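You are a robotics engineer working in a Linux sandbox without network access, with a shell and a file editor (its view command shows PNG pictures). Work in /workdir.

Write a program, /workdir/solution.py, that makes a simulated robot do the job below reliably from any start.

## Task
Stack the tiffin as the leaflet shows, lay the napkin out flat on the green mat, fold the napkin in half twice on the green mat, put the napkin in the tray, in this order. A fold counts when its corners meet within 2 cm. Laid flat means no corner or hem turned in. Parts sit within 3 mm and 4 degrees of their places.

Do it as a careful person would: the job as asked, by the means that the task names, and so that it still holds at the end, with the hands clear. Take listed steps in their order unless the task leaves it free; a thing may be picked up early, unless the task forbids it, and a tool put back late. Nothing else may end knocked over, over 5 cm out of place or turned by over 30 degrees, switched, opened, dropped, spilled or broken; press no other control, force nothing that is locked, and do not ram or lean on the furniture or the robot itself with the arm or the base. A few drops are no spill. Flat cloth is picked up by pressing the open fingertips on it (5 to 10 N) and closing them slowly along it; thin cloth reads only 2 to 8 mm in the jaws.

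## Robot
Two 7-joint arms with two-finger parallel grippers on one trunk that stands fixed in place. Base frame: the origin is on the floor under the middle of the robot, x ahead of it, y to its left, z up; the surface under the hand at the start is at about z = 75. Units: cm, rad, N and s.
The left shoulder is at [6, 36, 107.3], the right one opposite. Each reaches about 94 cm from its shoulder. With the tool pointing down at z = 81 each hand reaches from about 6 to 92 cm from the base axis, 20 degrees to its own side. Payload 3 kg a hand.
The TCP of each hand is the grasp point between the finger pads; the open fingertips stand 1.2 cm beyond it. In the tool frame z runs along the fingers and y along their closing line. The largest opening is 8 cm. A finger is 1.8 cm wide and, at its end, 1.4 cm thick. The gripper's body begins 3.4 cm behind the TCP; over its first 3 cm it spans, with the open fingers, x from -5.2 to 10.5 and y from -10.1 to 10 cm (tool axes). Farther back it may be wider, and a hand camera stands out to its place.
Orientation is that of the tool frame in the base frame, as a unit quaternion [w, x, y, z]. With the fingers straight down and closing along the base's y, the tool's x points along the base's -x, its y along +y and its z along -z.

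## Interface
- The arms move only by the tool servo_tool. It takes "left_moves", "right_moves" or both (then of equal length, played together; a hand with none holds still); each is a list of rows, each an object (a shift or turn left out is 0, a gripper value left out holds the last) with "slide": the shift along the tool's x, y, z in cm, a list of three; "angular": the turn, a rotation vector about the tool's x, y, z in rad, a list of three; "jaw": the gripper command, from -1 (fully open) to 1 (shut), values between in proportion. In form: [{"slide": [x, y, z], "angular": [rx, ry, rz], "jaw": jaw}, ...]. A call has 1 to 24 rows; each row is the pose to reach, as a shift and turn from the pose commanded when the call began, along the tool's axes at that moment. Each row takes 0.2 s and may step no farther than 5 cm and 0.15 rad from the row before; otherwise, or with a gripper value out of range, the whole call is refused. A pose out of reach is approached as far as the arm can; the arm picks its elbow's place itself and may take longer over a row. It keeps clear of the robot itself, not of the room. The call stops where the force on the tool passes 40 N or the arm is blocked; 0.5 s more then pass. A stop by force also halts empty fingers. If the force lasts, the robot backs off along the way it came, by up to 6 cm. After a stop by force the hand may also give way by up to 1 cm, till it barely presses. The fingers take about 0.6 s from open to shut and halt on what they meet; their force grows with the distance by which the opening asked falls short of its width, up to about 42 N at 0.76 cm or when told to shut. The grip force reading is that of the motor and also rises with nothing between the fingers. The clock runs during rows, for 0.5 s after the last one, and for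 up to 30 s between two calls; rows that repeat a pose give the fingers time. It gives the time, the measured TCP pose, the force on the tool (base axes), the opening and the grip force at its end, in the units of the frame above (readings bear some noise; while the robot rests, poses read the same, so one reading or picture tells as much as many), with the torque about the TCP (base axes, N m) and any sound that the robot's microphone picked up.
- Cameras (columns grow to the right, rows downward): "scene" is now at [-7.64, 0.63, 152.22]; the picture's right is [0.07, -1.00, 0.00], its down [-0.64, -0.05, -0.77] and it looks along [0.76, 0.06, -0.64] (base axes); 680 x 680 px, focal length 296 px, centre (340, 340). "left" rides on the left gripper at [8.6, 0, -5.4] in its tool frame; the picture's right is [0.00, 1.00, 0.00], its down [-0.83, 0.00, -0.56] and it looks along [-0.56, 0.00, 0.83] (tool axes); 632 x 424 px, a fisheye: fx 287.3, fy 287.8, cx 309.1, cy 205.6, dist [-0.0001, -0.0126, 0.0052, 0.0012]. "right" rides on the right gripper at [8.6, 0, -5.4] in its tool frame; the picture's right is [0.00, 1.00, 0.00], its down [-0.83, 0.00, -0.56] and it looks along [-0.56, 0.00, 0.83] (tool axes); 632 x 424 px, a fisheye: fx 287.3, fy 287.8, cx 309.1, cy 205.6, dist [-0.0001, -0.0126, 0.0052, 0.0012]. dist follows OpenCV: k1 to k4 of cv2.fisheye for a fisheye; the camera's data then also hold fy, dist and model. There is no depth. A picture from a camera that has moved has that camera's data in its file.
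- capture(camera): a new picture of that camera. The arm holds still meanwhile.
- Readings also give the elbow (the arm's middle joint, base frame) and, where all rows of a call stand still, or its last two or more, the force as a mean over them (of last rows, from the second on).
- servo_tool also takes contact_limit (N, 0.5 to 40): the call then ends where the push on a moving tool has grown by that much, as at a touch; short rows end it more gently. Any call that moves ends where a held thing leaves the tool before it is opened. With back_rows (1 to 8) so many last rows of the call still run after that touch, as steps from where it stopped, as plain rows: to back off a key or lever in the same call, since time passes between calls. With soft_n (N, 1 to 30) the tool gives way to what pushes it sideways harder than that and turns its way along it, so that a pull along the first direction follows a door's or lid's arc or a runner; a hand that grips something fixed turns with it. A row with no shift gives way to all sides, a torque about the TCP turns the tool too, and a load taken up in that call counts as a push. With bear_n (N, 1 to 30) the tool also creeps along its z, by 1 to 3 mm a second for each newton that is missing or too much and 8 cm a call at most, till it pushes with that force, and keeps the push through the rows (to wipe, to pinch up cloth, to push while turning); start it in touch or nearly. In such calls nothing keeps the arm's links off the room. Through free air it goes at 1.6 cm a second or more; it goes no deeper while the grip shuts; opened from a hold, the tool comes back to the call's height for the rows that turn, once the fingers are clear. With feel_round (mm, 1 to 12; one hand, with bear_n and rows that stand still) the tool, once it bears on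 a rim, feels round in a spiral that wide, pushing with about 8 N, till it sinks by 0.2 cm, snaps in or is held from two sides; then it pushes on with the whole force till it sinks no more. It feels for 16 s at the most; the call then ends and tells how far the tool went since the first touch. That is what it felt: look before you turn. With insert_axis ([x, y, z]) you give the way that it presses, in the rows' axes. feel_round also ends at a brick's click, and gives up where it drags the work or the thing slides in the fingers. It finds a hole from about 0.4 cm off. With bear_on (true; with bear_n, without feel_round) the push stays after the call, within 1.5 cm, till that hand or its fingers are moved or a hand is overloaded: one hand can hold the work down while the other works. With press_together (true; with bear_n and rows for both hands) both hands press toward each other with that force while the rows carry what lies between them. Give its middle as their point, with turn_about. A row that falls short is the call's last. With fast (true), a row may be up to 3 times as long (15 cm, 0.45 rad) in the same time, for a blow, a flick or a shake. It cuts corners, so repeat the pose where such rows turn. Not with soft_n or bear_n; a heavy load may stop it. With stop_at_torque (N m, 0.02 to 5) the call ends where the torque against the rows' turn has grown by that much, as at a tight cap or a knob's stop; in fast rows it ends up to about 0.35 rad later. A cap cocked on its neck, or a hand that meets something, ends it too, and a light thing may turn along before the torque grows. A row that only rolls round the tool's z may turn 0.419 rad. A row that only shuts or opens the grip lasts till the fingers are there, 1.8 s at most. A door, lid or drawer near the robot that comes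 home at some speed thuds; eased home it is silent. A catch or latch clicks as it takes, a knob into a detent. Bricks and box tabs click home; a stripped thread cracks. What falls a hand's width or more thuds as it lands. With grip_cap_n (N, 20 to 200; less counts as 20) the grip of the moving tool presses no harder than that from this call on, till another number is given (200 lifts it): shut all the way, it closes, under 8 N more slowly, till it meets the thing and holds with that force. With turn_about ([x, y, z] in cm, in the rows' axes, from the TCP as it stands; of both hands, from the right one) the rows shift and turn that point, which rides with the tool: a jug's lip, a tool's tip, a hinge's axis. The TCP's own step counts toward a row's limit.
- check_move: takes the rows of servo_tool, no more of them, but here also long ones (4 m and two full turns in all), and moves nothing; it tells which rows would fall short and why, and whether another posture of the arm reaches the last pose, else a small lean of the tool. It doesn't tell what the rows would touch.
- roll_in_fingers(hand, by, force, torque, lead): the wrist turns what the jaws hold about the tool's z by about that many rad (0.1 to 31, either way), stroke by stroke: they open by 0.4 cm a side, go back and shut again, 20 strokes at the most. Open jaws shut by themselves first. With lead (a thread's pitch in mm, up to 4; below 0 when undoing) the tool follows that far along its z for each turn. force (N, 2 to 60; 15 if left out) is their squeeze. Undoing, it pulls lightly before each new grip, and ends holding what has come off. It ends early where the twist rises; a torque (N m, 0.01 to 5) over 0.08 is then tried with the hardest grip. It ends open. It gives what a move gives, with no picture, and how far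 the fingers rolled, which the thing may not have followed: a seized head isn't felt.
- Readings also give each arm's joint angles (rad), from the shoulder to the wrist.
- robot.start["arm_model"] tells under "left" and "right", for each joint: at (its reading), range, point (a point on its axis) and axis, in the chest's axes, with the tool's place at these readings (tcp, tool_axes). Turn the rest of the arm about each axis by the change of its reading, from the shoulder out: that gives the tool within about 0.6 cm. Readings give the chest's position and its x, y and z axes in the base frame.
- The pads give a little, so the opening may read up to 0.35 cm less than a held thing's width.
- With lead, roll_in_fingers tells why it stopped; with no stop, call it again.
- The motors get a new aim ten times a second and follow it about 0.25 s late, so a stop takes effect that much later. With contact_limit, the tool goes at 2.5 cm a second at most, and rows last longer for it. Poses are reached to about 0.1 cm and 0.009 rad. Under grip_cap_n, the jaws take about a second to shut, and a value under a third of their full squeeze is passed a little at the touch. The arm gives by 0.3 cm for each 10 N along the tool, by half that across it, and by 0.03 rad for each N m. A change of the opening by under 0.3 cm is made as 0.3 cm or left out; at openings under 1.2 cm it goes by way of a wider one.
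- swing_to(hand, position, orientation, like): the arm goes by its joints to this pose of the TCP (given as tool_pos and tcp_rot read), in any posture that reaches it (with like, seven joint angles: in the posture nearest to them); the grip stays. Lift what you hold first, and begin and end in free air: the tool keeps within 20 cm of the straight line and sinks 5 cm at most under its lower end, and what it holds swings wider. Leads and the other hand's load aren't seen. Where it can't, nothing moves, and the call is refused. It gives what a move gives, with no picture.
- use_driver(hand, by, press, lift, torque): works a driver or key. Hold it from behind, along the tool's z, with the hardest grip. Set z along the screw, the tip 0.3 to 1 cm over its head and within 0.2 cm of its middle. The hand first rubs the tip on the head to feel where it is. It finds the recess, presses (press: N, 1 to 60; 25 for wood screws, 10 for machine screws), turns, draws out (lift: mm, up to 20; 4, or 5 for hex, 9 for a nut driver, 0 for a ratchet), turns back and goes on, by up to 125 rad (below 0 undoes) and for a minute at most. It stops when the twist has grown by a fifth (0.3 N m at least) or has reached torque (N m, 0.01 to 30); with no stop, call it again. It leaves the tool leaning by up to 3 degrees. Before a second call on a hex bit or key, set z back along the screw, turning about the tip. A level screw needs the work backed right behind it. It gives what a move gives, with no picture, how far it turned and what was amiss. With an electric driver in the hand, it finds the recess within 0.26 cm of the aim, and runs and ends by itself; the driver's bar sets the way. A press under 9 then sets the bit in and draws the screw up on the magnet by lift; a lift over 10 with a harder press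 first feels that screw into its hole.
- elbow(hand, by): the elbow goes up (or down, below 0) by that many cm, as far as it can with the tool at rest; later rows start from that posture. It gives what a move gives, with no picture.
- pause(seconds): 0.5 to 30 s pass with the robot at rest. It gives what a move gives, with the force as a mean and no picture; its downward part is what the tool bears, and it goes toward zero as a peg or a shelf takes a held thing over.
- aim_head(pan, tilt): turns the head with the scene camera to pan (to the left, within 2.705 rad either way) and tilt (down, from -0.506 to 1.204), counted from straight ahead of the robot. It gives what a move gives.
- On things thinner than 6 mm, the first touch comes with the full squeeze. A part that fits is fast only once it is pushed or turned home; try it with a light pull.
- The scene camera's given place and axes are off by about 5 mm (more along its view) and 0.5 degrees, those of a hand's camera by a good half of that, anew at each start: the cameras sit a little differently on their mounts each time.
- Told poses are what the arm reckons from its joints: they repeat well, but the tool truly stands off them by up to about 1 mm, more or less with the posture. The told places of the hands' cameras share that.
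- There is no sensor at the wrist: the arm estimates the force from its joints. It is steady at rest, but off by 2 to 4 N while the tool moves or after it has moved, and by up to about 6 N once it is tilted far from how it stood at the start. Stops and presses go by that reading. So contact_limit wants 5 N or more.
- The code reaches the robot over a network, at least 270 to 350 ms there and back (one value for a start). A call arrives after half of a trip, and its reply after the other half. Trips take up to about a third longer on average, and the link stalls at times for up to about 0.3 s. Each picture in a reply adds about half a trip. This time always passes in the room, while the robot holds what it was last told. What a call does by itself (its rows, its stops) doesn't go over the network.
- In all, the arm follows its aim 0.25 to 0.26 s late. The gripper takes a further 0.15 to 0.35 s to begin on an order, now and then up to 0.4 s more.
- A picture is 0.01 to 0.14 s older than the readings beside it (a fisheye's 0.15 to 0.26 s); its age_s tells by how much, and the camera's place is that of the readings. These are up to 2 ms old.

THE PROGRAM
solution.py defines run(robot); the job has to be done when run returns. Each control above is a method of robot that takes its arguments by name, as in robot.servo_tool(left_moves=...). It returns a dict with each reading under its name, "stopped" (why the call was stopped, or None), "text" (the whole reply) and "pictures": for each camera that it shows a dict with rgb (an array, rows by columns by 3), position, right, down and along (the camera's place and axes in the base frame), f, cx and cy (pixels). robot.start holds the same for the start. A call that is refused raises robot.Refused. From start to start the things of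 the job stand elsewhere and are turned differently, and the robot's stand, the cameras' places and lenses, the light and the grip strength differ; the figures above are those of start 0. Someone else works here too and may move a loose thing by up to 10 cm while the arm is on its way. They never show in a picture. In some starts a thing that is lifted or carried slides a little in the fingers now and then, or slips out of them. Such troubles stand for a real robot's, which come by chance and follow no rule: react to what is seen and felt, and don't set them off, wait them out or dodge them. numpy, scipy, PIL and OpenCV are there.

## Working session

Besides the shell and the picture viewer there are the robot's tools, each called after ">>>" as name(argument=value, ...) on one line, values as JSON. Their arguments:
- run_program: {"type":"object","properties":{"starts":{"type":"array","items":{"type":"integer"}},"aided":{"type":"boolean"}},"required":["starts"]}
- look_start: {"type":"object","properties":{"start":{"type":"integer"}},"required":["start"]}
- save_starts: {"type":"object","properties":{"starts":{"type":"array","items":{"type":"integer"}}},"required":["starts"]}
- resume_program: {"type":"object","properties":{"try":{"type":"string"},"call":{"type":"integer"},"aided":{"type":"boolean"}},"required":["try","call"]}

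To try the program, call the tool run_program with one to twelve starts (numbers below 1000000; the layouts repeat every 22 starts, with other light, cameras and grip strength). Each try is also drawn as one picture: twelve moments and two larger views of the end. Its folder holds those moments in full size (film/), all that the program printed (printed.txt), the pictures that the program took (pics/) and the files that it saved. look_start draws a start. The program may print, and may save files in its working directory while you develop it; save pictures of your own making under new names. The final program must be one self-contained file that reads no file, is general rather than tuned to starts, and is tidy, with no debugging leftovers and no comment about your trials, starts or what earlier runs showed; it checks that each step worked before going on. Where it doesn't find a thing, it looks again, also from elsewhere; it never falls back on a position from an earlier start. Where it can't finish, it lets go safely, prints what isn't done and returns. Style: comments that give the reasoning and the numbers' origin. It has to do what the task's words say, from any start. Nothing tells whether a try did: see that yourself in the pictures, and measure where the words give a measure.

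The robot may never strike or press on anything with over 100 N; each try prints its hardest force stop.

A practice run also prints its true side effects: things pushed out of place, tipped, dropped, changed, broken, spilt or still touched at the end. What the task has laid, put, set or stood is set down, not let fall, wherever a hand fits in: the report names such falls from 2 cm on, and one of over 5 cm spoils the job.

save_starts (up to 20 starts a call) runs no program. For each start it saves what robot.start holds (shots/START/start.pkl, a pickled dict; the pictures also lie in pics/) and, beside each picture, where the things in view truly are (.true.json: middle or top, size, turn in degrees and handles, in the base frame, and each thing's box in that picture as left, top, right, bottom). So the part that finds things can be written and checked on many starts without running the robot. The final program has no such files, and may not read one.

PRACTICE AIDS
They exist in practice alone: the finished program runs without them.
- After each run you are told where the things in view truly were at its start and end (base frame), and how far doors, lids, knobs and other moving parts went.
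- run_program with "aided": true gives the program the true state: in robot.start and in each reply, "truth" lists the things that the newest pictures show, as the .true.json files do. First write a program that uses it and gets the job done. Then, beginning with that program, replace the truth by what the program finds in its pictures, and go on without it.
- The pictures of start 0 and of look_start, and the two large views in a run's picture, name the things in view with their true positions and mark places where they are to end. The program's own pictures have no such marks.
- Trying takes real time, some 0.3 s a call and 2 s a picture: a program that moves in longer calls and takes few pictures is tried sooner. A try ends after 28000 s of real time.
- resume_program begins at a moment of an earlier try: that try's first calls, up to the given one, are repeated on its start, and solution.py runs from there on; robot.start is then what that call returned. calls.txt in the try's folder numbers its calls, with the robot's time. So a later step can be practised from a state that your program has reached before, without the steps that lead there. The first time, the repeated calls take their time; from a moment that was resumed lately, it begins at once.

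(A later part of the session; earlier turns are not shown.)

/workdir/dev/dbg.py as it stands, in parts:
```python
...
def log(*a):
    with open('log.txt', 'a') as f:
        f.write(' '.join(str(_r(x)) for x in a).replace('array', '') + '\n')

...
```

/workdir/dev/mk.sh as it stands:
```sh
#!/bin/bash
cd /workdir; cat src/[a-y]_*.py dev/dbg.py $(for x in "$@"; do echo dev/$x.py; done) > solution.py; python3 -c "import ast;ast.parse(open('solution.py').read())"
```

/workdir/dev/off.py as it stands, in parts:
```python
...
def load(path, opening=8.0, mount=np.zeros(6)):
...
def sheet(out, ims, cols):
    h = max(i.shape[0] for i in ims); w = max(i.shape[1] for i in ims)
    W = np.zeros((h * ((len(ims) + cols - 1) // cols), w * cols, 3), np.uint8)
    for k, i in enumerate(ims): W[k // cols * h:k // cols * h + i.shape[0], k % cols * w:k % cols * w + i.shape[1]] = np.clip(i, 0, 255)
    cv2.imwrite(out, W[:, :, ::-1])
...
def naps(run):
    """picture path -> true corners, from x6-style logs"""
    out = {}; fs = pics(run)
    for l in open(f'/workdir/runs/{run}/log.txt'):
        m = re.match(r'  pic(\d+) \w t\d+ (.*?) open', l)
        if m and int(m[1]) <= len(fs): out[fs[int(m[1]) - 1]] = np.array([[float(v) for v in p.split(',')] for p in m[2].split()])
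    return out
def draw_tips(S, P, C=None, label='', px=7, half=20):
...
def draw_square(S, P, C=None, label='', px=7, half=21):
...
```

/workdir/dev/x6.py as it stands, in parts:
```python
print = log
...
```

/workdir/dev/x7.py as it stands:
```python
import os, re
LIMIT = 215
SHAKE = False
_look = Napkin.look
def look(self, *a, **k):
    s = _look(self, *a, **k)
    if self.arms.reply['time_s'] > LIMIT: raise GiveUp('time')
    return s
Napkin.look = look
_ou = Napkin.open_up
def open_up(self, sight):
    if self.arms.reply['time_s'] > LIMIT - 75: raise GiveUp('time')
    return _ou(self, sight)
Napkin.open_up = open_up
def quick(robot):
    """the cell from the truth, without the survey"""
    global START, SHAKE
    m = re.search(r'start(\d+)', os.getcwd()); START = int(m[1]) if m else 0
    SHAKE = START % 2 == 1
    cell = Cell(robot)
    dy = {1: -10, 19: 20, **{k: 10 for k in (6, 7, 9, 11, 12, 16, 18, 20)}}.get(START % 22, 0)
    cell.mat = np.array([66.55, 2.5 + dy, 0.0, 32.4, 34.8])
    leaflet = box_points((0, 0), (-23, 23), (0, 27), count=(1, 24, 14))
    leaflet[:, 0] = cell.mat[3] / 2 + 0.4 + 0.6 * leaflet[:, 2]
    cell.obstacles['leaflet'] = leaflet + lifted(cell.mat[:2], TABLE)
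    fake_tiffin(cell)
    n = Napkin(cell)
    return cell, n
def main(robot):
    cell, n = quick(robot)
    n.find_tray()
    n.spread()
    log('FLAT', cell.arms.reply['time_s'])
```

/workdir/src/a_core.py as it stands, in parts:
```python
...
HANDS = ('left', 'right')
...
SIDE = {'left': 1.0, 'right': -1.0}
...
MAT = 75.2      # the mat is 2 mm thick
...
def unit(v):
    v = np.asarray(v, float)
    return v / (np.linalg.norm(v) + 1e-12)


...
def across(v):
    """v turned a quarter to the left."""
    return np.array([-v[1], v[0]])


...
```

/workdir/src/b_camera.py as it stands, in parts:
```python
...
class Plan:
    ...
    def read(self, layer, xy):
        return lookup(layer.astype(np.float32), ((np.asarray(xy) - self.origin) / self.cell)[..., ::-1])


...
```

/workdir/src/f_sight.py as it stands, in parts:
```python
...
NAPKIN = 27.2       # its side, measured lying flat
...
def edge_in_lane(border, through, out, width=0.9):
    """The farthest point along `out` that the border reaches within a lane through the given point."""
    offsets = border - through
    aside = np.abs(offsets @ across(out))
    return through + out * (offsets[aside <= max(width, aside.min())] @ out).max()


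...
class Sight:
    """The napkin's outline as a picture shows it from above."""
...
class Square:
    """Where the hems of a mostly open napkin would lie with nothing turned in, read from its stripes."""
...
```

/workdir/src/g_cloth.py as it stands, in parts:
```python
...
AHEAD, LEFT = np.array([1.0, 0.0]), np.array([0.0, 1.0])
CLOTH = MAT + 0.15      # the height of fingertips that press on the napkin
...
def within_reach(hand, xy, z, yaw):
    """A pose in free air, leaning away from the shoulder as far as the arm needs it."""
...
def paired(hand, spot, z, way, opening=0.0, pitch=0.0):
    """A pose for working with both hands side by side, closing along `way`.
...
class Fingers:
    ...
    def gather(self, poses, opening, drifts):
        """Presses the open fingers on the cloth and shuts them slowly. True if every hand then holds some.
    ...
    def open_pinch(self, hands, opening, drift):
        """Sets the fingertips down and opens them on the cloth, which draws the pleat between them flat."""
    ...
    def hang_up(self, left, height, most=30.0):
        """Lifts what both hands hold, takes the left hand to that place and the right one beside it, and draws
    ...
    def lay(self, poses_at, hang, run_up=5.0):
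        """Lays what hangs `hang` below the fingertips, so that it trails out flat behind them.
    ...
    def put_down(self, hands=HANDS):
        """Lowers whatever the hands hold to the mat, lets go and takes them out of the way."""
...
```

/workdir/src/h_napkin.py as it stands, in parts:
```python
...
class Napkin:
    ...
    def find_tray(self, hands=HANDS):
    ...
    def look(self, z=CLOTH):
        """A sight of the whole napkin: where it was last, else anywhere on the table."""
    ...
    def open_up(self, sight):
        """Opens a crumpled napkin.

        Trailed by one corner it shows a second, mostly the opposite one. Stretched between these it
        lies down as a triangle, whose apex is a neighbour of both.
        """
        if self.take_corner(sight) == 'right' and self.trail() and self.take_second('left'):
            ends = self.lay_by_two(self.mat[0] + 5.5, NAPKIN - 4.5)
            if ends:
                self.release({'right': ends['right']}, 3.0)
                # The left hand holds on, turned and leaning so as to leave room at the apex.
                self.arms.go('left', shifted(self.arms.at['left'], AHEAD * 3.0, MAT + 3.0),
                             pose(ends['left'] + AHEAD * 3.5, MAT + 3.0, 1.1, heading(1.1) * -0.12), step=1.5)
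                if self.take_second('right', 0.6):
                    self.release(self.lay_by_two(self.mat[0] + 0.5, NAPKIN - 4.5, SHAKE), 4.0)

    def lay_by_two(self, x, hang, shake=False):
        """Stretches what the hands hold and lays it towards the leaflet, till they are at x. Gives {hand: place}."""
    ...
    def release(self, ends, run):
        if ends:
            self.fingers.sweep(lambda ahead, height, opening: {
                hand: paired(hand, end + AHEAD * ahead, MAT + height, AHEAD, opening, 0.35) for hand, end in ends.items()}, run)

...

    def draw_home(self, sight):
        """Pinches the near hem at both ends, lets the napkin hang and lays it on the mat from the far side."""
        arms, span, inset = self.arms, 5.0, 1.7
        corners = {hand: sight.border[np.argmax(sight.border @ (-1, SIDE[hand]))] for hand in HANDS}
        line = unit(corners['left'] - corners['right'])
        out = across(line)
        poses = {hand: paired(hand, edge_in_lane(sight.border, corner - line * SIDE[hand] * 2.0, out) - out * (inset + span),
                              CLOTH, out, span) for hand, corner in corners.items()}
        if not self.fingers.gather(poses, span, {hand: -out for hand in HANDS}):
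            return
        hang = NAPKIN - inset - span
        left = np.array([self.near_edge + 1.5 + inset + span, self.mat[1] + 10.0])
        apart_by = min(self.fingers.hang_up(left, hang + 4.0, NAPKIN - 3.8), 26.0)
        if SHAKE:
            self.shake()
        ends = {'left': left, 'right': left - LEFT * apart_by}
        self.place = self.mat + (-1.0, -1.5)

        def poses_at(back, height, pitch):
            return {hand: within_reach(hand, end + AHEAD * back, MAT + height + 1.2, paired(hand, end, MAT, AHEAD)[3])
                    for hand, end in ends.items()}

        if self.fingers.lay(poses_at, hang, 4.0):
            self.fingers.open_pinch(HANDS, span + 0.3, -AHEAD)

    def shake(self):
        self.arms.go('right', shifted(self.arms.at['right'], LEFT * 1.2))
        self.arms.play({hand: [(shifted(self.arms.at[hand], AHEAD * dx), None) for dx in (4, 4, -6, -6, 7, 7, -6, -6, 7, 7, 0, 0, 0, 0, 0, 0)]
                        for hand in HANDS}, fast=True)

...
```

View /workdir/v/a.png

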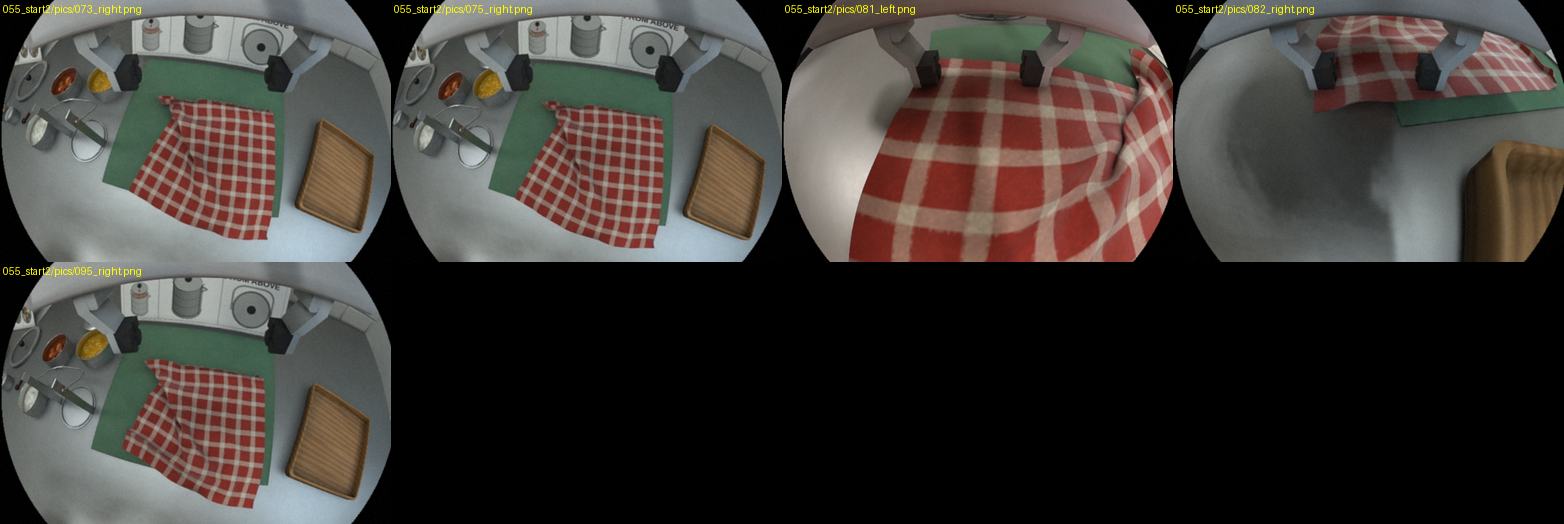

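```bash
cd /workdir; cat runs/051_start*/log.txt | cut -c1-170 | head -40; grep -h "40 N" runs/05[23]_start*/log.txt | cut -c1-60 | sort -k6 | awk '{print $6,$7}' | uniq -c
```

```text
-- (57.4 12.2) 0.72
touch stopped in row 7 (left hand): the force on the tool changed by as much [57.43 12.19 76.34  0.72 -0.    0.  ] F (-0.1 0.1 1.7) 5.4
bear  [57.51 12.11 76.37  0.72  0.    0.  ] F (-0.2 -1.0 6.9) 5.4
   !! 12.8 ['stopped in row 2 (left hand): the force on the tool passed its limit at 40 N (the readings are from after the stop); the commanded pose is now the measured o
close 0 stopped in row 2 (left hand): the force on the tool passed its limit a [57.53 12.12 76.37  0.72  0.    0.  ] F (-0.4 0.4 1.8) 4.78
close 1  [58.41 11.08 76.36  0.72  0.    0.  ] F (-5.5 3.4 9.7) 1.68
-- (65 3) 0.73
touch stopped in row 7 (left hand): the force on the tool changed by as much [65.05  2.94 76.37  0.73  0.   -0.  ] F (0.1 -0.6 1.1) 5.36
bear  [65.08  2.93 76.36  0.73  0.    0.  ] F (-2.5 0.8 8.3) 5.4
   !! 25.6 ['stopped in row 6 (left hand): the force on the tool passed its limit at 40 N (the readings are from after the stop); the commanded pose is now the measured o
close 0 stopped in row 6 (left hand): the force on the tool passed its limit a [65.45  2.5  76.35  0.73 -0.    0.  ] F (-0.7 0.2 2.8) 3.56
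   !! 26.9 ['stopped in row 3 (left hand): the force on the tool passed its limit at 40 N (the readings are from after the stop); the commanded pose is now the measured o
close 1 stopped in row 3 (left hand): the force on the tool passed its limit a [65.62  2.41 76.35  0.73  0.    0.  ] F (0.0 0.8 1.7) 2.68
-- (60 5) 1.57
   !! 34.8 ['stopped in row 7 (left hand): the force on the tool passed its limit at 40 N (the readings are from after the stop); the commanded pose is now the measured o
touch stopped in row 7 (left hand): the force on the tool passed its limit a [60.02  4.94 76.37  1.57  0.   -0.  ] F (1.6 -0.7 1.5) 5.4
bear  [60.04  4.93 76.37  1.57  0.   -0.  ] F (-1.3 1.1 9.2) 5.4
   !! 37.6 ['stopped in row 3 (left hand): the force on the tool passed its limit at 40 N (the readings are from after the stop); the commanded pose is now the measured o
close 0 stopped in row 3 (left hand): the force on the tool passed its limit a [60.2   4.9  76.38  1.57  0.    0.  ] F (0.4 1.0 2.3) 4.5
   !! 39.7 ['stopped in row 6 (left hand): the force on the tool passed its limit at 40 N (the readings are from after the stop); the commanded pose is now the measured o
close 1 stopped in row 6 (left hand): the force on the tool passed its limit a [61.44  4.86 76.38  1.57  0.    0.  ] F (-0.9 0.0 0.0) 1.76
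-- (42 5) 0.72
touch stopped in row 7 (left hand): the force on the tool changed by as much [42.04  4.91 76.18  0.72  0.    0.  ] F (2.5 0.7 -0.3) 5.36
bear  [42.05  4.9  76.17  0.72  0.    0.  ] F (0.8 0.8 9.3) 5.36
   !! 50.7 ['stopped in row 2 (left hand): the force on the tool passed its limit at 40 N (the readings are from after the stop); the commanded pose is now the measured o
close 0 stopped in row 2 (left hand): the force on the tool passed its limit a [42.15  4.87 76.19  0.72 -0.    0.  ] F (0.5 -0.1 3.0) 6.36
close 1  [43.56  3.23 76.17  0.72  0.    0.  ] F (-4.3 4.8 10.9) 1.7
      1 11 (left
      2 13 (left
      1 13 (right
      1 15 (left
      1 22 (right
      1 3 (right
      1 5 (right
      1 9 (left
```

```bash
cd /workdir; python3 - <<'E'
s=open('src/h_napkin.py').read()
old=s[s.index("    def draw_home"):s.index("    def shake")]
new='''    def draw_home(self, sight):
        """Pinches the near hem at both ends, lets the napkin hang and lays it on the mat from the far side."""
        span, poses, held = 5.0, {}, {}
        corners = {hand: sight.border[np.argmax(sight.border @ (-1, SIDE[hand]))] for hand in HANDS}
        line = unit(corners['left'] - corners['right'])
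        out = across(line)
        for hand, corner in corners.items():
            edge = edge_in_lane(sight.border, corner - line * SIDE[hand] * 2.2, out)
            # Astride the mat's edge, the outer pad would hang in the air.
            held[hand] = span + max(1.7, (self.near_edge + 0.8 - edge[0]) * (edge[0] > self.near_edge - 1.7 - span - 1.0))
            poses[hand] = paired(hand, edge - out * held[hand], CLOTH, out, span)
        print('draw_home', corners, held)
        if not self.fingers.gather(poses, span, {hand: -out for hand in HANDS}):
            return
        hang, left = NAPKIN - min(held.values()), np.array([self.near_edge + 8.0, self.mat[1] + 10.0])
        apart_by = self.fingers.hang_up(left, hang + 4.0, NAPKIN - 4.2)
        if SHAKE:
            self.shake()
        ends = {hand: np.array([self.near_edge + 1.5 + held[hand], left[1] - apart_by * (hand == 'right')]) for hand in HANDS}
        self.place = self.mat + (-1.0, -1.5)

        def poses_at(back, height, pitch):
            return {hand: within_reach(hand, end + AHEAD * back, MAT + height + 1.2, paired(hand, end, MAT, AHEAD)[3])
                    for hand, end in ends.items()}

        if self.fingers.lay(poses_at, hang, 4.0):
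            self.fingers.open_pinch(HANDS, span + 0.3, -AHEAD)

'''
s=s.replace(old,new)
s=s.replace("self.release(self.lay_by_two(self.mat[0] + 0.5, NAPKIN - 4.5, SHAKE), 4.0)","self.release(self.lay_by_two(self.mat[0] + 7.0, NAPKIN - 4.5, True), 3.0)")
open('src/h_napkin.py','w').write(s)
E
cat > dev/y2.py <<'E'
LIMIT = 235
def main(robot):
    cell, n = quick(robot)
    n.find_tray()
    done = 0
    for _ in range(4):
        s = n.look()
        if s.area < 0.55 * NAPKIN ** 2: n.open_up(s)
        else:
            q = Square(s); log('square', s.area, q.fit, q.excess, q.gaps.reshape(4, -1).max(1))
            if done: break
            n.draw_home(s); done += 1
        n.fingers.put_down()
E
sed -i 's/LIMIT - 75/LIMIT - 150/' dev/x7.py; dev/mk.sh x6 x7 y2
```

```text
(no output)
```

>>> run_program(starts=[0,1,2,3,4,5,6,8,10,13,15,19], aided=true)

```text
start 0: the program ran to its end; ended at 211 s after 72 calls; force stops 0; side effects: none; picture: runs/056_start0/film.png
truly, at the start (base frame, cm): rice tin middle [54.9, 39.4, 77.3], turned -90.0 degrees; dal tin middle [72.2, 27.0, 77.3], turned -91.0 degrees; stew tin middle [66.4, 43.2, 77.3], turned -89.0 degrees; tiffin lid middle [85.0, 38.6, 76.7], turned -87.0 degrees; napkin middle [84.3, -33.9, 76.7], its own corners [[83.0, -24.0, 75.3], [88.5, -30.8, 75.1], [91.6, -40.3, 75.1], [76.8, -33.1, 75.1]], 26% lying open; green mat top [66.5, 2.5, 75.2], turned 90.0 degrees; tray top [56.5, -30.0, 75.5], turned -106.0 degrees; tiffin carrier middle [58.7, 27.0, 82.0], turned -90.0 degrees; tray middle [56.5, -30.0, 76.4], turned -106.0 degrees; spice scoop middle [59.0, 58.0, 75.5], turned -20.0 degrees; salt cup middle [58.0, 66.5, 77.0], turned -90.0 degrees
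truly, at the end (base frame, cm): rice tin middle [54.9, 39.4, 77.3], turned -90.0 degrees; dal tin middle [72.2, 27.0, 77.3], turned -91.0 degrees; stew tin middle [66.4, 43.2, 77.3], turned -89.0 degrees; tiffin lid middle [85.0, 38.6, 76.7], turned -87.0 degrees; napkin middle [67.4, 1.9, 75.5], its own corners [[61.1, -11.9, 75.3], [52.8, 14.2, 75.4], [79.7, 15.6, 75.3], [78.5, -11.1, 76.4]], 85% lying open; green mat top [66.5, 2.5, 75.2], turned 90.0 degrees; tray top [56.5, -30.0, 75.5], turned -106.0 degrees; tiffin leaflet middle [93.7, 4.5, 88.3], turned -90.0 degrees; tiffin carrier middle [58.7, 27.0, 82.0], turned -90.0 degrees; salt cup middle [58.0, 66.5, 77.0], turned -90.0 degrees; tray middle [56.5, -30.0, 76.4], turned -106.0 degrees; spice scoop middle [59.0, 58.0, 75.5], turned -20.0 degrees; turmeric cup middle [58.0, 75.5, 77.0], turned -90.0 degrees

start 1: the program ran to its end; ended at 218 s after 76 calls; force stops 3, the hardest at 40 N; side effects: none; picture: runs/056_start1/film.png
truly, at the start (base frame, cm): rice tin middle [45.2, 27.4, 77.3], turned -92.0 degrees; dal tin middle [71.8, 16.8, 77.3], turned -92.0 degrees; stew tin middle [69.9, 31.5, 77.3], turned -76.0 degrees; tiffin lid middle [84.2, 28.3, 76.7], turned -78.0 degrees; napkin middle [84.4, -43.9, 76.7], its own corners [[83.0, -34.0, 75.3], [88.5, -40.8, 75.1], [91.6, -50.3, 75.1], [76.8, -43.1, 75.1]], 26% lying open; green mat top [66.6, -7.5, 75.2], turned 90.0 degrees; tray top [60.5, -39.4, 75.5], turned -93.0 degrees; tiffin carrier middle [58.7, 17.0, 82.0], turned -90.0 degrees; tray middle [60.5, -39.4, 76.4], turned -93.0 degrees; tiffin leaflet middle [93.7, -5.5, 88.3], turned -90.0 degrees; spice scoop middle [59.0, 48.0, 75.5], turned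 -20.0 degrees
truly, at the end (base frame, cm): rice tin middle [45.2, 27.4, 77.3], turned -92.0 degrees; dal tin middle [71.8, 16.8, 77.3], turned -92.0 degrees; stew tin middle [69.9, 31.5, 77.3], turned -76.0 degrees; tiffin lid middle [84.2, 28.3, 76.7], turned -78.0 degrees; napkin middle [67.3, -8.1, 75.6], its own corners [[58.2, -21.9, 75.6], [58.8, 4.5, 75.4], [79.8, 6.1, 75.8], [79.6, -21.0, 76.1]], 79% lying open; green mat top [66.6, -7.5, 75.2], turned 90.0 degrees; tray top [60.5, -39.4, 75.5], turned -93.0 degrees; tiffin leaflet middle [93.7, -5.5, 88.3], turned -90.0 degrees; tiffin carrier middle [58.7, 17.0, 82.0], turned -90.0 degrees; tray middle [60.5, -39.4, 76.4], turned -93.0 degrees; turmeric cup middle [58.0, 65.5, 77.0], turned -90.0 degrees; salt cup middle [58.0, 56.5, 77.0], turned -90.0 degrees; spice scoop middle [59.0, 48.0, 75.5], turned -20.0 degrees

start 2: the program ran to its end; ended at 207 s after 72 calls; force stops 0; side effects: none; picture: runs/056_start2/film.png
truly, at the start (base frame, cm): rice tin middle [56.4, 43.0, 77.3], turned -68.0 degrees; dal tin middle [72.5, 27.0, 77.3], turned -90.0 degrees; stew tin middle [70.7, 41.3, 77.3], turned -95.0 degrees; tiffin lid middle [84.5, 35.0, 76.7], turned -77.0 degrees; napkin middle [84.3, -33.9, 76.7], its own corners [[83.0, -24.0, 75.3], [88.5, -30.8, 75.1], [91.6, -40.3, 75.1], [76.8, -33.1, 75.1]], 26% lying open; green mat top [66.5, 2.5, 75.2], turned 90.0 degrees; tray top [59.4, -30.8, 75.5], turned -108.0 degrees; tray middle [59.4, -30.8, 76.4], turned -108.0 degrees; tiffin carrier middle [58.7, 27.0, 82.0], turned -90.0 degrees
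truly, at the end (base frame, cm): rice tin middle [56.4, 43.0, 77.3], turned -68.0 degrees; dal tin middle [72.5, 27.0, 77.3], turned -90.0 degrees; stew tin middle [70.7, 41.3, 77.3], turned -95.0 degrees; tiffin lid middle [84.5, 35.0, 76.7], turned -77.0 degrees; napkin middle [67.5, 2.1, 75.5], its own corners [[60.3, -11.7, 75.3], [60.9, 15.2, 75.3], [80.6, 15.9, 75.7], [79.4, -10.9, 75.4]], 82% lying open; green mat top [66.5, 2.5, 75.2], turned 90.0 degrees; tray top [59.4, -30.8, 75.5], turned -108.0 degrees; tiffin leaflet middle [93.7, 4.5, 88.3], turned -90.0 degrees; tiffin carrier middle [58.7, 27.0, 82.0], turned -90.0 degrees; salt cup middle [58.0, 66.5, 77.0], turned -90.0 degrees; tray middle [59.4, -30.8, 76.4], turned -108.0 degrees; spice scoop middle [59.0, 58.0, 75.5], turned -20.0 degrees; turmeric cup middle [58.0, 75.5, 77.0], turned -90.0 degrees

start 3: the program ran to its end; ended at 225 s after 78 calls; force stops 0; side effects: none; picture: runs/056_start3/film.png
truly, at the start (base frame, cm): rice tin middle [53.2, 43.3, 77.3], turned -68.0 degrees; dal tin middle [71.3, 28.1, 77.3], turned -91.0 degrees; stew tin middle [69.2, 44.3, 77.3], turned -98.0 degrees; tiffin lid middle [86.0, 34.3, 76.7], turned -83.0 degrees; napkin middle [84.3, -33.9, 76.7], its own corners [[83.0, -24.0, 75.3], [88.5, -30.8, 75.1], [91.6, -40.3, 75.1], [76.8, -33.1, 75.1]], 26% lying open; green mat top [66.5, 2.5, 75.2], turned 90.0 degrees; tray top [59.9, -28.2, 75.5], turned -92.0 degrees; tiffin carrier middle [58.7, 27.0, 82.0], turned -90.0 degrees; tray middle [59.9, -28.2, 76.4], turned -92.0 degrees; tiffin leaflet middle [93.7, 4.5, 88.3], turned -90.0 degrees; spice scoop middle [59.0, 58.0, 75.5], turned -20.0 degrees
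truly, at the end (base frame, cm): rice tin middle [53.2, 43.3, 77.3], turned -68.0 degrees; dal tin middle [71.3, 28.1, 77.3], turned -91.0 degrees; stew tin middle [69.2, 44.3, 77.3], turned -98.0 degrees; tiffin lid middle [86.0, 34.3, 76.7], turned -83.0 degrees; napkin middle [67.4, 5.7, 75.6], its own corners [[52.8, -6.4, 75.4], [61.7, 14.7, 76.2], [80.3, 19.7, 76.5], [78.9, -7.1, 76.5]], 83% lying open; green mat top [66.5, 2.5, 75.2], turned 90.0 degrees; tray top [59.9, -28.2, 75.5], turned -92.0 degrees; tiffin leaflet middle [93.7, 4.5, 88.3], turned -90.0 degrees; tiffin carrier middle [58.7, 27.0, 82.0], turned -90.0 degrees; salt cup middle [58.0, 66.5, 77.0], turned -90.0 degrees; spice scoop middle [59.0, 58.0, 75.5], turned -20.0 degrees; turmeric cup middle [58.0, 75.5, 77.0], turned -90.0 degrees; tray middle [59.9, -28.2, 76.4], turned -92.0 degrees

start 4: the program ran to its end; ended at 209 s after 72 calls; force stops 0; side effects: none; picture: runs/056_start4/film.png
truly, at the start (base frame, cm): rice tin middle [56.5, 44.5, 77.3], turned -115.0 degrees; dal tin middle [72.5, 27.0, 77.3], turned -90.0 degrees; stew tin middle [70.0, 43.8, 77.3], turned -79.0 degrees; tiffin lid middle [85.9, 33.6, 76.7], turned -106.0 degrees; napkin middle [84.3, -33.9, 76.7], its own corners [[83.0, -24.0, 75.3], [88.5, -30.8, 75.1], [91.6, -40.3, 75.1], [76.8, -33.1, 75.1]], 26% lying open; green mat top [66.5, 2.5, 75.2], turned 90.0 degrees; tray top [54.6, -29.9, 75.5], turned -96.0 degrees; tiffin carrier middle [58.7, 27.0, 82.0], turned -90.0 degrees; tray middle [54.6, -29.9, 76.4], turned -96.0 degrees; spice scoop middle [59.0, 58.0, 75.5], turned -20.0 degrees; tiffin leaflet middle [92.6, 3.3, 88.3], turned -91.0 degrees
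truly, at the end (base frame, cm): rice tin middle [56.5, 44.5, 77.3], turned -115.0 degrees; dal tin middle [72.5, 27.0, 77.3], turned -90.0 degrees; stew tin middle [70.0, 43.8, 77.3], turned -79.0 degrees; tiffin lid middle [85.9, 33.6, 76.7], turned -106.0 degrees; napkin middle [65.8, 1.3, 75.5], its own corners [[51.2, -11.0, 76.0], [53.1, 13.5, 75.3], [80.1, 14.3, 75.3], [76.6, -11.6, 77.0]], 90% lying open; green mat top [66.5, 2.5, 75.2], turned 90.0 degrees; tray top [54.6, -29.9, 75.5], turned -96.0 degrees; tiffin leaflet middle [92.6, 3.3, 88.3], turned -91.0 degrees; tiffin carrier middle [58.7, 27.0, 82.0], turned -90.0 degrees; salt cup middle [58.0, 66.5, 77.0], turned -90.0 degrees; spice scoop middle [59.0, 58.0, 75.5], turned -20.0 degrees; tray middle [54.6, -29.9, 76.4], turned -96.0 degrees; turmeric cup middle [58.0, 75.5, 77.0], turned -90.0 degrees

start 5: the program ran to its end; ended at 218 s after 74 calls; force stops 0; side effects: none; picture: runs/056_start5/film.png
truly, at the start (base frame, cm): rice tin middle [52.0, 44.4, 77.3], turned -82.0 degrees; dal tin middle [71.5, 28.4, 77.3], turned -91.0 degrees; stew tin middle [71.7, 40.2, 77.3], turned -88.0 degrees; tiffin lid middle [84.1, 31.9, 76.7], turned -94.0 degrees; napkin middle [84.3, -33.9, 76.7], its own corners [[83.0, -24.0, 75.3], [88.5, -30.8, 75.1], [91.6, -40.3, 75.1], [76.8, -33.1, 75.1]], 26% lying open; green mat top [66.5, 2.5, 75.2], turned 90.0 degrees; tray top [60.7, -29.5, 75.5], turned -99.0 degrees; tiffin carrier middle [58.7, 27.0, 82.0], turned -90.0 degrees; tray middle [60.7, -29.5, 76.4], turned -99.0 degrees; tiffin leaflet middle [92.6, 3.9, 88.3], turned -90.0 degrees
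truly, at the end (base frame, cm): rice tin middle [52.0, 44.4, 77.3], turned -82.0 degrees; dal tin middle [71.5, 28.4, 77.3], turned -91.0 degrees; stew tin middle [71.7, 40.2, 77.3], turned -88.0 degrees; tiffin lid middle [84.1, 31.9, 76.7], turned -94.0 degrees; napkin middle [67.1, 1.9, 75.7], its own corners [[53.7, -11.5, 75.9], [60.1, 14.8, 75.3], [79.1, 16.1, 75.6], [78.6, -10.6, 77.4]], 82% lying open; green mat top [66.5, 2.5, 75.2], turned 90.0 degrees; tray top [60.7, -29.5, 75.5], turned -99.0 degrees; tiffin leaflet middle [92.6, 3.9, 88.3], turned -90.0 degrees; tiffin carrier middle [58.7, 27.0, 82.0], turned -90.0 degrees; tray middle [60.7, -29.5, 76.4], turned -99.0 degrees; salt cup middle [58.0, 66.5, 77.0], turned -90.0 degrees; spice scoop middle [59.0, 58.0, 75.5], turned -20.0 degrees; turmeric cup middle [58.0, 75.5, 77.0], turned -90.0 degrees

start 6: the program ran to its end; ended at 212 s after 73 calls; force stops 1, the hardest at 40 N; side effects: none; picture: runs/056_start6/film.png
truly, at the start (base frame, cm): rice tin middle [54.4, 50.8, 77.3], turned -113.0 degrees; dal tin middle [72.5, 37.0, 77.3], turned -90.0 degrees; stew tin middle [68.7, 54.4, 77.3], turned -95.0 degrees; tiffin lid middle [86.0, 46.8, 76.7], turned -118.0 degrees; napkin middle [84.3, -23.9, 76.7], its own corners [[83.0, -14.0, 75.3], [88.5, -20.8, 75.1], [91.6, -30.3, 75.1], [76.8, -23.1, 75.1]], 26% lying open; green mat top [66.5, 12.5, 75.2], turned 90.0 degrees; tray top [58.6, -17.7, 75.5], turned -87.0 degrees; tiffin carrier middle [58.7, 37.0, 82.0], turned -90.0 degrees; tray middle [58.6, -17.7, 76.4], turned -87.0 degrees
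truly, at the end (base frame, cm): rice tin middle [54.4, 50.8, 77.3], turned -113.0 degrees; dal tin middle [72.5, 37.0, 77.3], turned -90.0 degrees; stew tin middle [68.7, 54.4, 77.3], turned -95.0 degrees; tiffin lid middle [86.0, 46.8, 76.7], turned -118.0 degrees; napkin middle [67.3, 11.0, 75.4], its own corners [[57.1, -1.5, 75.3], [60.8, 23.9, 75.3], [79.8, 25.3, 75.3], [78.5, -1.0, 76.9]], 82% lying open; green mat top [66.5, 12.5, 75.2], turned 90.0 degrees; tray top [58.6, -17.7, 75.5], turned -87.0 degrees; tiffin leaflet middle [92.9, 15.8, 88.3], turned -88.0 degrees; tiffin carrier middle [58.7, 37.0, 82.0], turned -90.0 degrees; tray middle [58.6, -17.7, 76.4], turned -87.0 degrees

start 8: the program ran to its end; ended at 209 s after 72 calls; force stops 0; side effects: none; picture: runs/056_start8/film.png
truly, at the start (base frame, cm): rice tin middle [56.4, 41.8, 77.3], turned -64.0 degrees; dal tin middle [71.3, 27.9, 77.3], turned -89.0 degrees; stew tin middle [71.3, 40.2, 77.3], turned -90.0 degrees; tiffin lid middle [85.7, 38.0, 76.7], turned -92.0 degrees; napkin middle [84.3, -33.9, 76.7], its own corners [[83.0, -24.0, 75.3], [88.5, -30.8, 75.1], [91.6, -40.3, 75.1], [76.8, -33.1, 75.1]], 26% lying open; green mat top [66.5, 2.5, 75.2], turned 90.0 degrees; tray top [61.4, -33.6, 75.5], turned -87.0 degrees; tiffin carrier middle [58.7, 27.0, 82.0], turned -90.0 degrees; tray middle [61.4, -33.6, 76.4], turned -87.0 degrees; spice scoop middle [59.0, 58.0, 75.5], turned -20.0 degrees; salt cup middle [58.0, 66.5, 77.0], turned -90.0 degrees
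truly, at the end (base frame, cm): rice tin middle [56.4, 41.8, 77.3], turned -64.0 degrees; dal tin middle [71.3, 27.9, 77.3], turned -89.0 degrees; stew tin middle [71.3, 40.2, 77.3], turned -90.0 degrees; tiffin lid middle [85.7, 38.0, 76.7], turned -92.0 degrees; napkin middle [68.0, 2.0, 75.6], its own corners [[59.9, -11.9, 75.3], [59.5, 14.7, 75.3], [80.1, 15.9, 75.4], [79.3, -10.5, 77.3]], 78% lying open; green mat top [66.5, 2.5, 75.2], turned 90.0 degrees; tray top [61.4, -33.6, 75.5], turned -87.0 degrees; tiffin leaflet middle [93.7, 4.5, 88.3], turned -90.0 degrees; tiffin carrier middle [58.7, 27.0, 82.0], turned -90.0 degrees; salt cup middle [58.0, 66.5, 77.0], turned -90.0 degrees; spice scoop middle [59.0, 58.0, 75.5], turned -20.0 degrees; turmeric cup middle [58.0, 75.5, 77.0], turned -90.0 degrees; tray middle [61.4, -33.6, 76.4], turned -87.0 degrees

start 10: the program ran to its end; ended at 158 s after 55 calls; force stops 0; side effects: none; picture: runs/056_start10/film.png
truly, at the start (base frame, cm): rice tin middle [44.8, 36.0, 77.3], turned -104.0 degrees; dal tin middle [71.4, 27.9, 77.3], turned -87.0 degrees; stew tin middle [64.9, 40.9, 77.3], turned -107.0 degrees; tiffin lid middle [81.0, 39.8, 76.7], turned -93.0 degrees; napkin middle [84.3, -33.9, 76.7], its own corners [[83.0, -24.0, 75.3], [88.5, -30.8, 75.1], [91.6, -40.3, 75.1], [76.8, -33.1, 75.1]], 26% lying open; green mat top [66.5, 2.5, 75.2], turned 90.0 degrees; tray top [56.2, -30.4, 75.5], turned -97.0 degrees; tray middle [56.2, -30.4, 76.4], turned -97.0 degrees; tiffin carrier middle [58.7, 27.0, 82.0], turned -90.0 degrees; tiffin leaflet middle [93.2, 4.2, 88.3], turned -90.0 degrees
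truly, at the end (base frame, cm): rice tin middle [44.8, 36.0, 77.3], turned -104.0 degrees; dal tin middle [71.4, 27.9, 77.3], turned -87.0 degrees; stew tin middle [64.9, 40.9, 77.3], turned -107.0 degrees; tiffin lid middle [81.0, 39.8, 76.7], turned -93.0 degrees; napkin middle [61.4, -11.6, 76.1], its own corners [[53.7, -17.6, 77.2], [45.6, -9.1, 75.2], [55.1, -7.3, 75.8], [76.2, -15.4, 77.5]], 40% lying open; green mat top [66.5, 2.5, 75.2], turned 90.0 degrees; tray top [56.2, -30.4, 75.5], turned -97.0 degrees; tray middle [56.2, -30.4, 76.4], turned -97.0 degrees; tiffin leaflet middle [93.2, 4.2, 88.3], turned -90.0 degrees; salt cup middle [58.0, 66.5, 77.0], turned -90.0 degrees; spice scoop middle [59.0, 58.0, 75.5], turned -20.0 degrees; turmeric cup middle [58.0, 75.5, 77.0], turned -90.0 degrees; tiffin carrier middle [58.7, 27.0, 82.0], turned -90.0 degrees

start 13: the program ran to its end; ended at 198 s after 67 calls; force stops 1, the hardest at 40 N; side effects: none; picture: runs/056_start13/film.png
truly, at the start (base frame, cm): rice tin middle [56.9, 41.1, 77.3], turned -65.0 degrees; dal tin middle [72.1, 27.1, 77.3], turned -92.0 degrees; stew tin middle [71.7, 43.6, 77.3], turned -87.0 degrees; tiffin lid middle [84.9, 37.3, 76.7], turned -71.0 degrees; napkin middle [84.3, -33.9, 76.7], its own corners [[83.0, -24.0, 75.3], [88.5, -30.9, 75.1], [91.6, -40.3, 75.1], [76.7, -33.1, 75.1]], 26% lying open; green mat top [66.5, 2.5, 75.2], turned 90.0 degrees; tray top [57.4, -31.5, 75.5], turned -71.0 degrees; tray middle [57.4, -31.5, 76.4], turned -71.0 degrees; salt cup middle [58.1, 66.5, 77.0], turned -90.0 degrees; turmeric cup middle [58.1, 75.5, 77.0], turned -90.0 degrees; spice scoop middle [59.1, 58.0, 75.5], turned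 -20.0 degrees; tiffin leaflet middle [92.8, 5.2, 88.3], turned -90.0 degrees
truly, at the end (base frame, cm): rice tin middle [56.9, 41.1, 77.3], turned -65.0 degrees; dal tin middle [72.1, 27.1, 77.3], turned -92.0 degrees; stew tin middle [71.7, 43.6, 77.3], turned -87.0 degrees; tiffin lid middle [84.9, 37.3, 76.7], turned -71.0 degrees; napkin middle [65.3, 0.7, 75.7], its own corners [[52.8, -12.2, 76.0], [56.7, 12.6, 75.4], [75.9, 11.7, 78.6], [75.9, -11.0, 76.5]], 72% lying open; green mat top [66.5, 2.5, 75.2], turned 90.0 degrees; tray top [57.4, -31.5, 75.5], turned -71.0 degrees; tiffin leaflet middle [92.8, 5.2, 88.3], turned -90.0 degrees; tiffin carrier middle [58.7, 27.0, 82.0], turned -90.0 degrees; salt cup middle [58.1, 66.5, 77.0], turned -90.0 degrees; tray middle [57.4, -31.5, 76.4], turned -71.0 degrees; spice scoop middle [59.1, 58.0, 75.5], turned -20.0 degrees; turmeric cup middle [58.1, 75.5, 77.0], turned -90.0 degrees

start 15: the program ran to its end; ended at 111 s after 40 calls; force stops 0; side effects: none; picture: runs/056_start15/film.png
truly, at the start (base frame, cm): rice tin middle [53.0, 41.4, 77.3], turned -115.0 degrees; dal tin middle [72.5, 27.0, 77.3], turned -90.0 degrees; stew tin middle [69.9, 43.9, 77.3], turned -119.0 degrees; tiffin lid middle [85.2, 37.8, 76.7], turned -119.0 degrees; napkin middle [84.3, -33.9, 76.7], its own corners [[83.0, -24.0, 75.3], [88.5, -30.8, 75.1], [91.6, -40.3, 75.1], [76.8, -33.1, 75.1]], 26% lying open; green mat top [66.5, 2.5, 75.2], turned 90.0 degrees; tray top [60.7, -30.2, 75.5], turned -74.0 degrees; tiffin carrier middle [58.7, 27.0, 82.0], turned -90.0 degrees; tray middle [60.7, -30.2, 76.4], turned -74.0 degrees; spice scoop middle [59.0, 58.0, 75.5], turned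 -20.0 degrees
truly, at the end (base frame, cm): rice tin middle [53.0, 41.4, 77.3], turned -115.0 degrees; dal tin middle [72.5, 27.0, 77.3], turned -90.0 degrees; stew tin middle [69.9, 43.9, 77.3], turned -119.0 degrees; tiffin lid middle [85.2, 37.8, 76.7], turned -119.0 degrees; napkin middle [72.5, -3.9, 76.0], its own corners [[77.1, -19.8, 75.1], [73.6, -4.8, 75.3], [75.3, 14.8, 76.6], [60.0, -1.4, 75.3]], 44% lying open; green mat top [66.5, 2.5, 75.2], turned 90.0 degrees; tray top [60.7, -30.2, 75.5], turned -74.0 degrees; tiffin leaflet middle [93.2, 3.3, 88.3], turned -90.0 degrees; tray middle [60.7, -30.2, 76.4], turned -74.0 degrees; salt cup middle [58.0, 66.5, 77.0], turned -90.0 degrees; tiffin carrier middle [58.7, 27.0, 82.0], turned -90.0 degrees; turmeric cup middle [58.0, 75.5, 77.0], turned -90.0 degrees; spice scoop middle [59.0, 58.0, 75.5], turned -20.0 degrees

start 19: the program ran to its end; ended at 146 s after 54 calls; force stops 0; side effects: none; picture: runs/056_start19/film.png
truly, at the start (base frame, cm): rice tin middle [54.1, 61.7, 77.3], turned -89.0 degrees; dal tin middle [72.5, 47.0, 77.3], turned -90.0 degrees; stew tin middle [66.6, 62.6, 77.3], turned -98.0 degrees; tiffin lid middle [79.9, 61.8, 76.7], turned -96.0 degrees; napkin middle [84.3, -13.9, 76.7], its own corners [[83.0, -4.0, 75.3], [88.5, -10.8, 75.1], [91.6, -20.3, 75.1], [76.8, -13.1, 75.1]], 26% lying open; green mat top [66.5, 22.5, 75.2], turned 90.0 degrees; tray top [54.8, -12.6, 75.5], turned -121.0 degrees; tray middle [54.8, -12.6, 76.4], turned -121.0 degrees; spice scoop middle [59.0, 78.0, 75.5], turned -20.0 degrees; salt cup middle [58.0, 86.5, 77.0], turned -90.0 degrees
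truly, at the end (base frame, cm): rice tin middle [54.1, 61.7, 77.3], turned -89.0 degrees; dal tin middle [72.5, 47.0, 77.3], turned -90.0 degrees; stew tin middle [66.6, 62.6, 77.3], turned -98.0 degrees; tiffin lid middle [79.9, 61.8, 76.7], turned -96.0 degrees; napkin middle [68.8, 20.7, 76.0], its own corners [[75.6, 34.3, 75.8], [57.6, 21.9, 75.3], [76.8, 3.8, 75.7], [62.6, 18.4, 75.2]], 42% lying open; green mat top [66.5, 22.5, 75.2], turned 90.0 degrees; tray top [54.8, -12.6, 75.5], turned -121.0 degrees; tiffin leaflet middle [93.1, 24.2, 88.3], turned -88.0 degrees; tiffin carrier middle [58.7, 47.0, 82.0], turned -90.0 degrees; tray middle [54.8, -12.6, 76.4], turned -121.0 degrees
```

```bash
cd /workdir; cat > dev/last2.py <<'E'
# usage: last2.py RUN n px starts... : the last n distinct states of each start
import sys; sys.path.insert(0,'/workdir/dev')
from off import *
run=sys.argv[1]; n=int(sys.argv[2]); px=float(sys.argv[3]); rows=[]
for r in sys.argv[4:]:
    ims=[]; last=None
    for f,C in naps('%s_start%s'%(run,r)).items():
        if C[:,2].max()>8: continue
        if last is not None and np.abs(last-C).max()<0.15: ims.pop()
        ims.append((f,C)); last=C
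    out=[]
    for f,C in ims[-n:]:
        P=load(f); S=Sight(P,C[:,:2].mean(0))
        out.append(draw_square(S,P,C,'%s %s'%(r,f[-13:-9]),px=px,half=17) if S.area>400 and os.environ.get('SQ') else draw_tips(S,P,C,'%s %s'%(r,f[-13:-9]),px=px,half=float(os.environ.get('HALF',18))))
    rows+=out+[out[0]*0]*(n-len(out))
sheet('/workdir/v/a.png',rows,int(os.environ.get('COLS',n)))
E
rm -f v/a.png; COLS=6 python3 dev/last2.py 056 2 8 0 1 2 3 4 5 6 8 13
```

```text
(no output)
```

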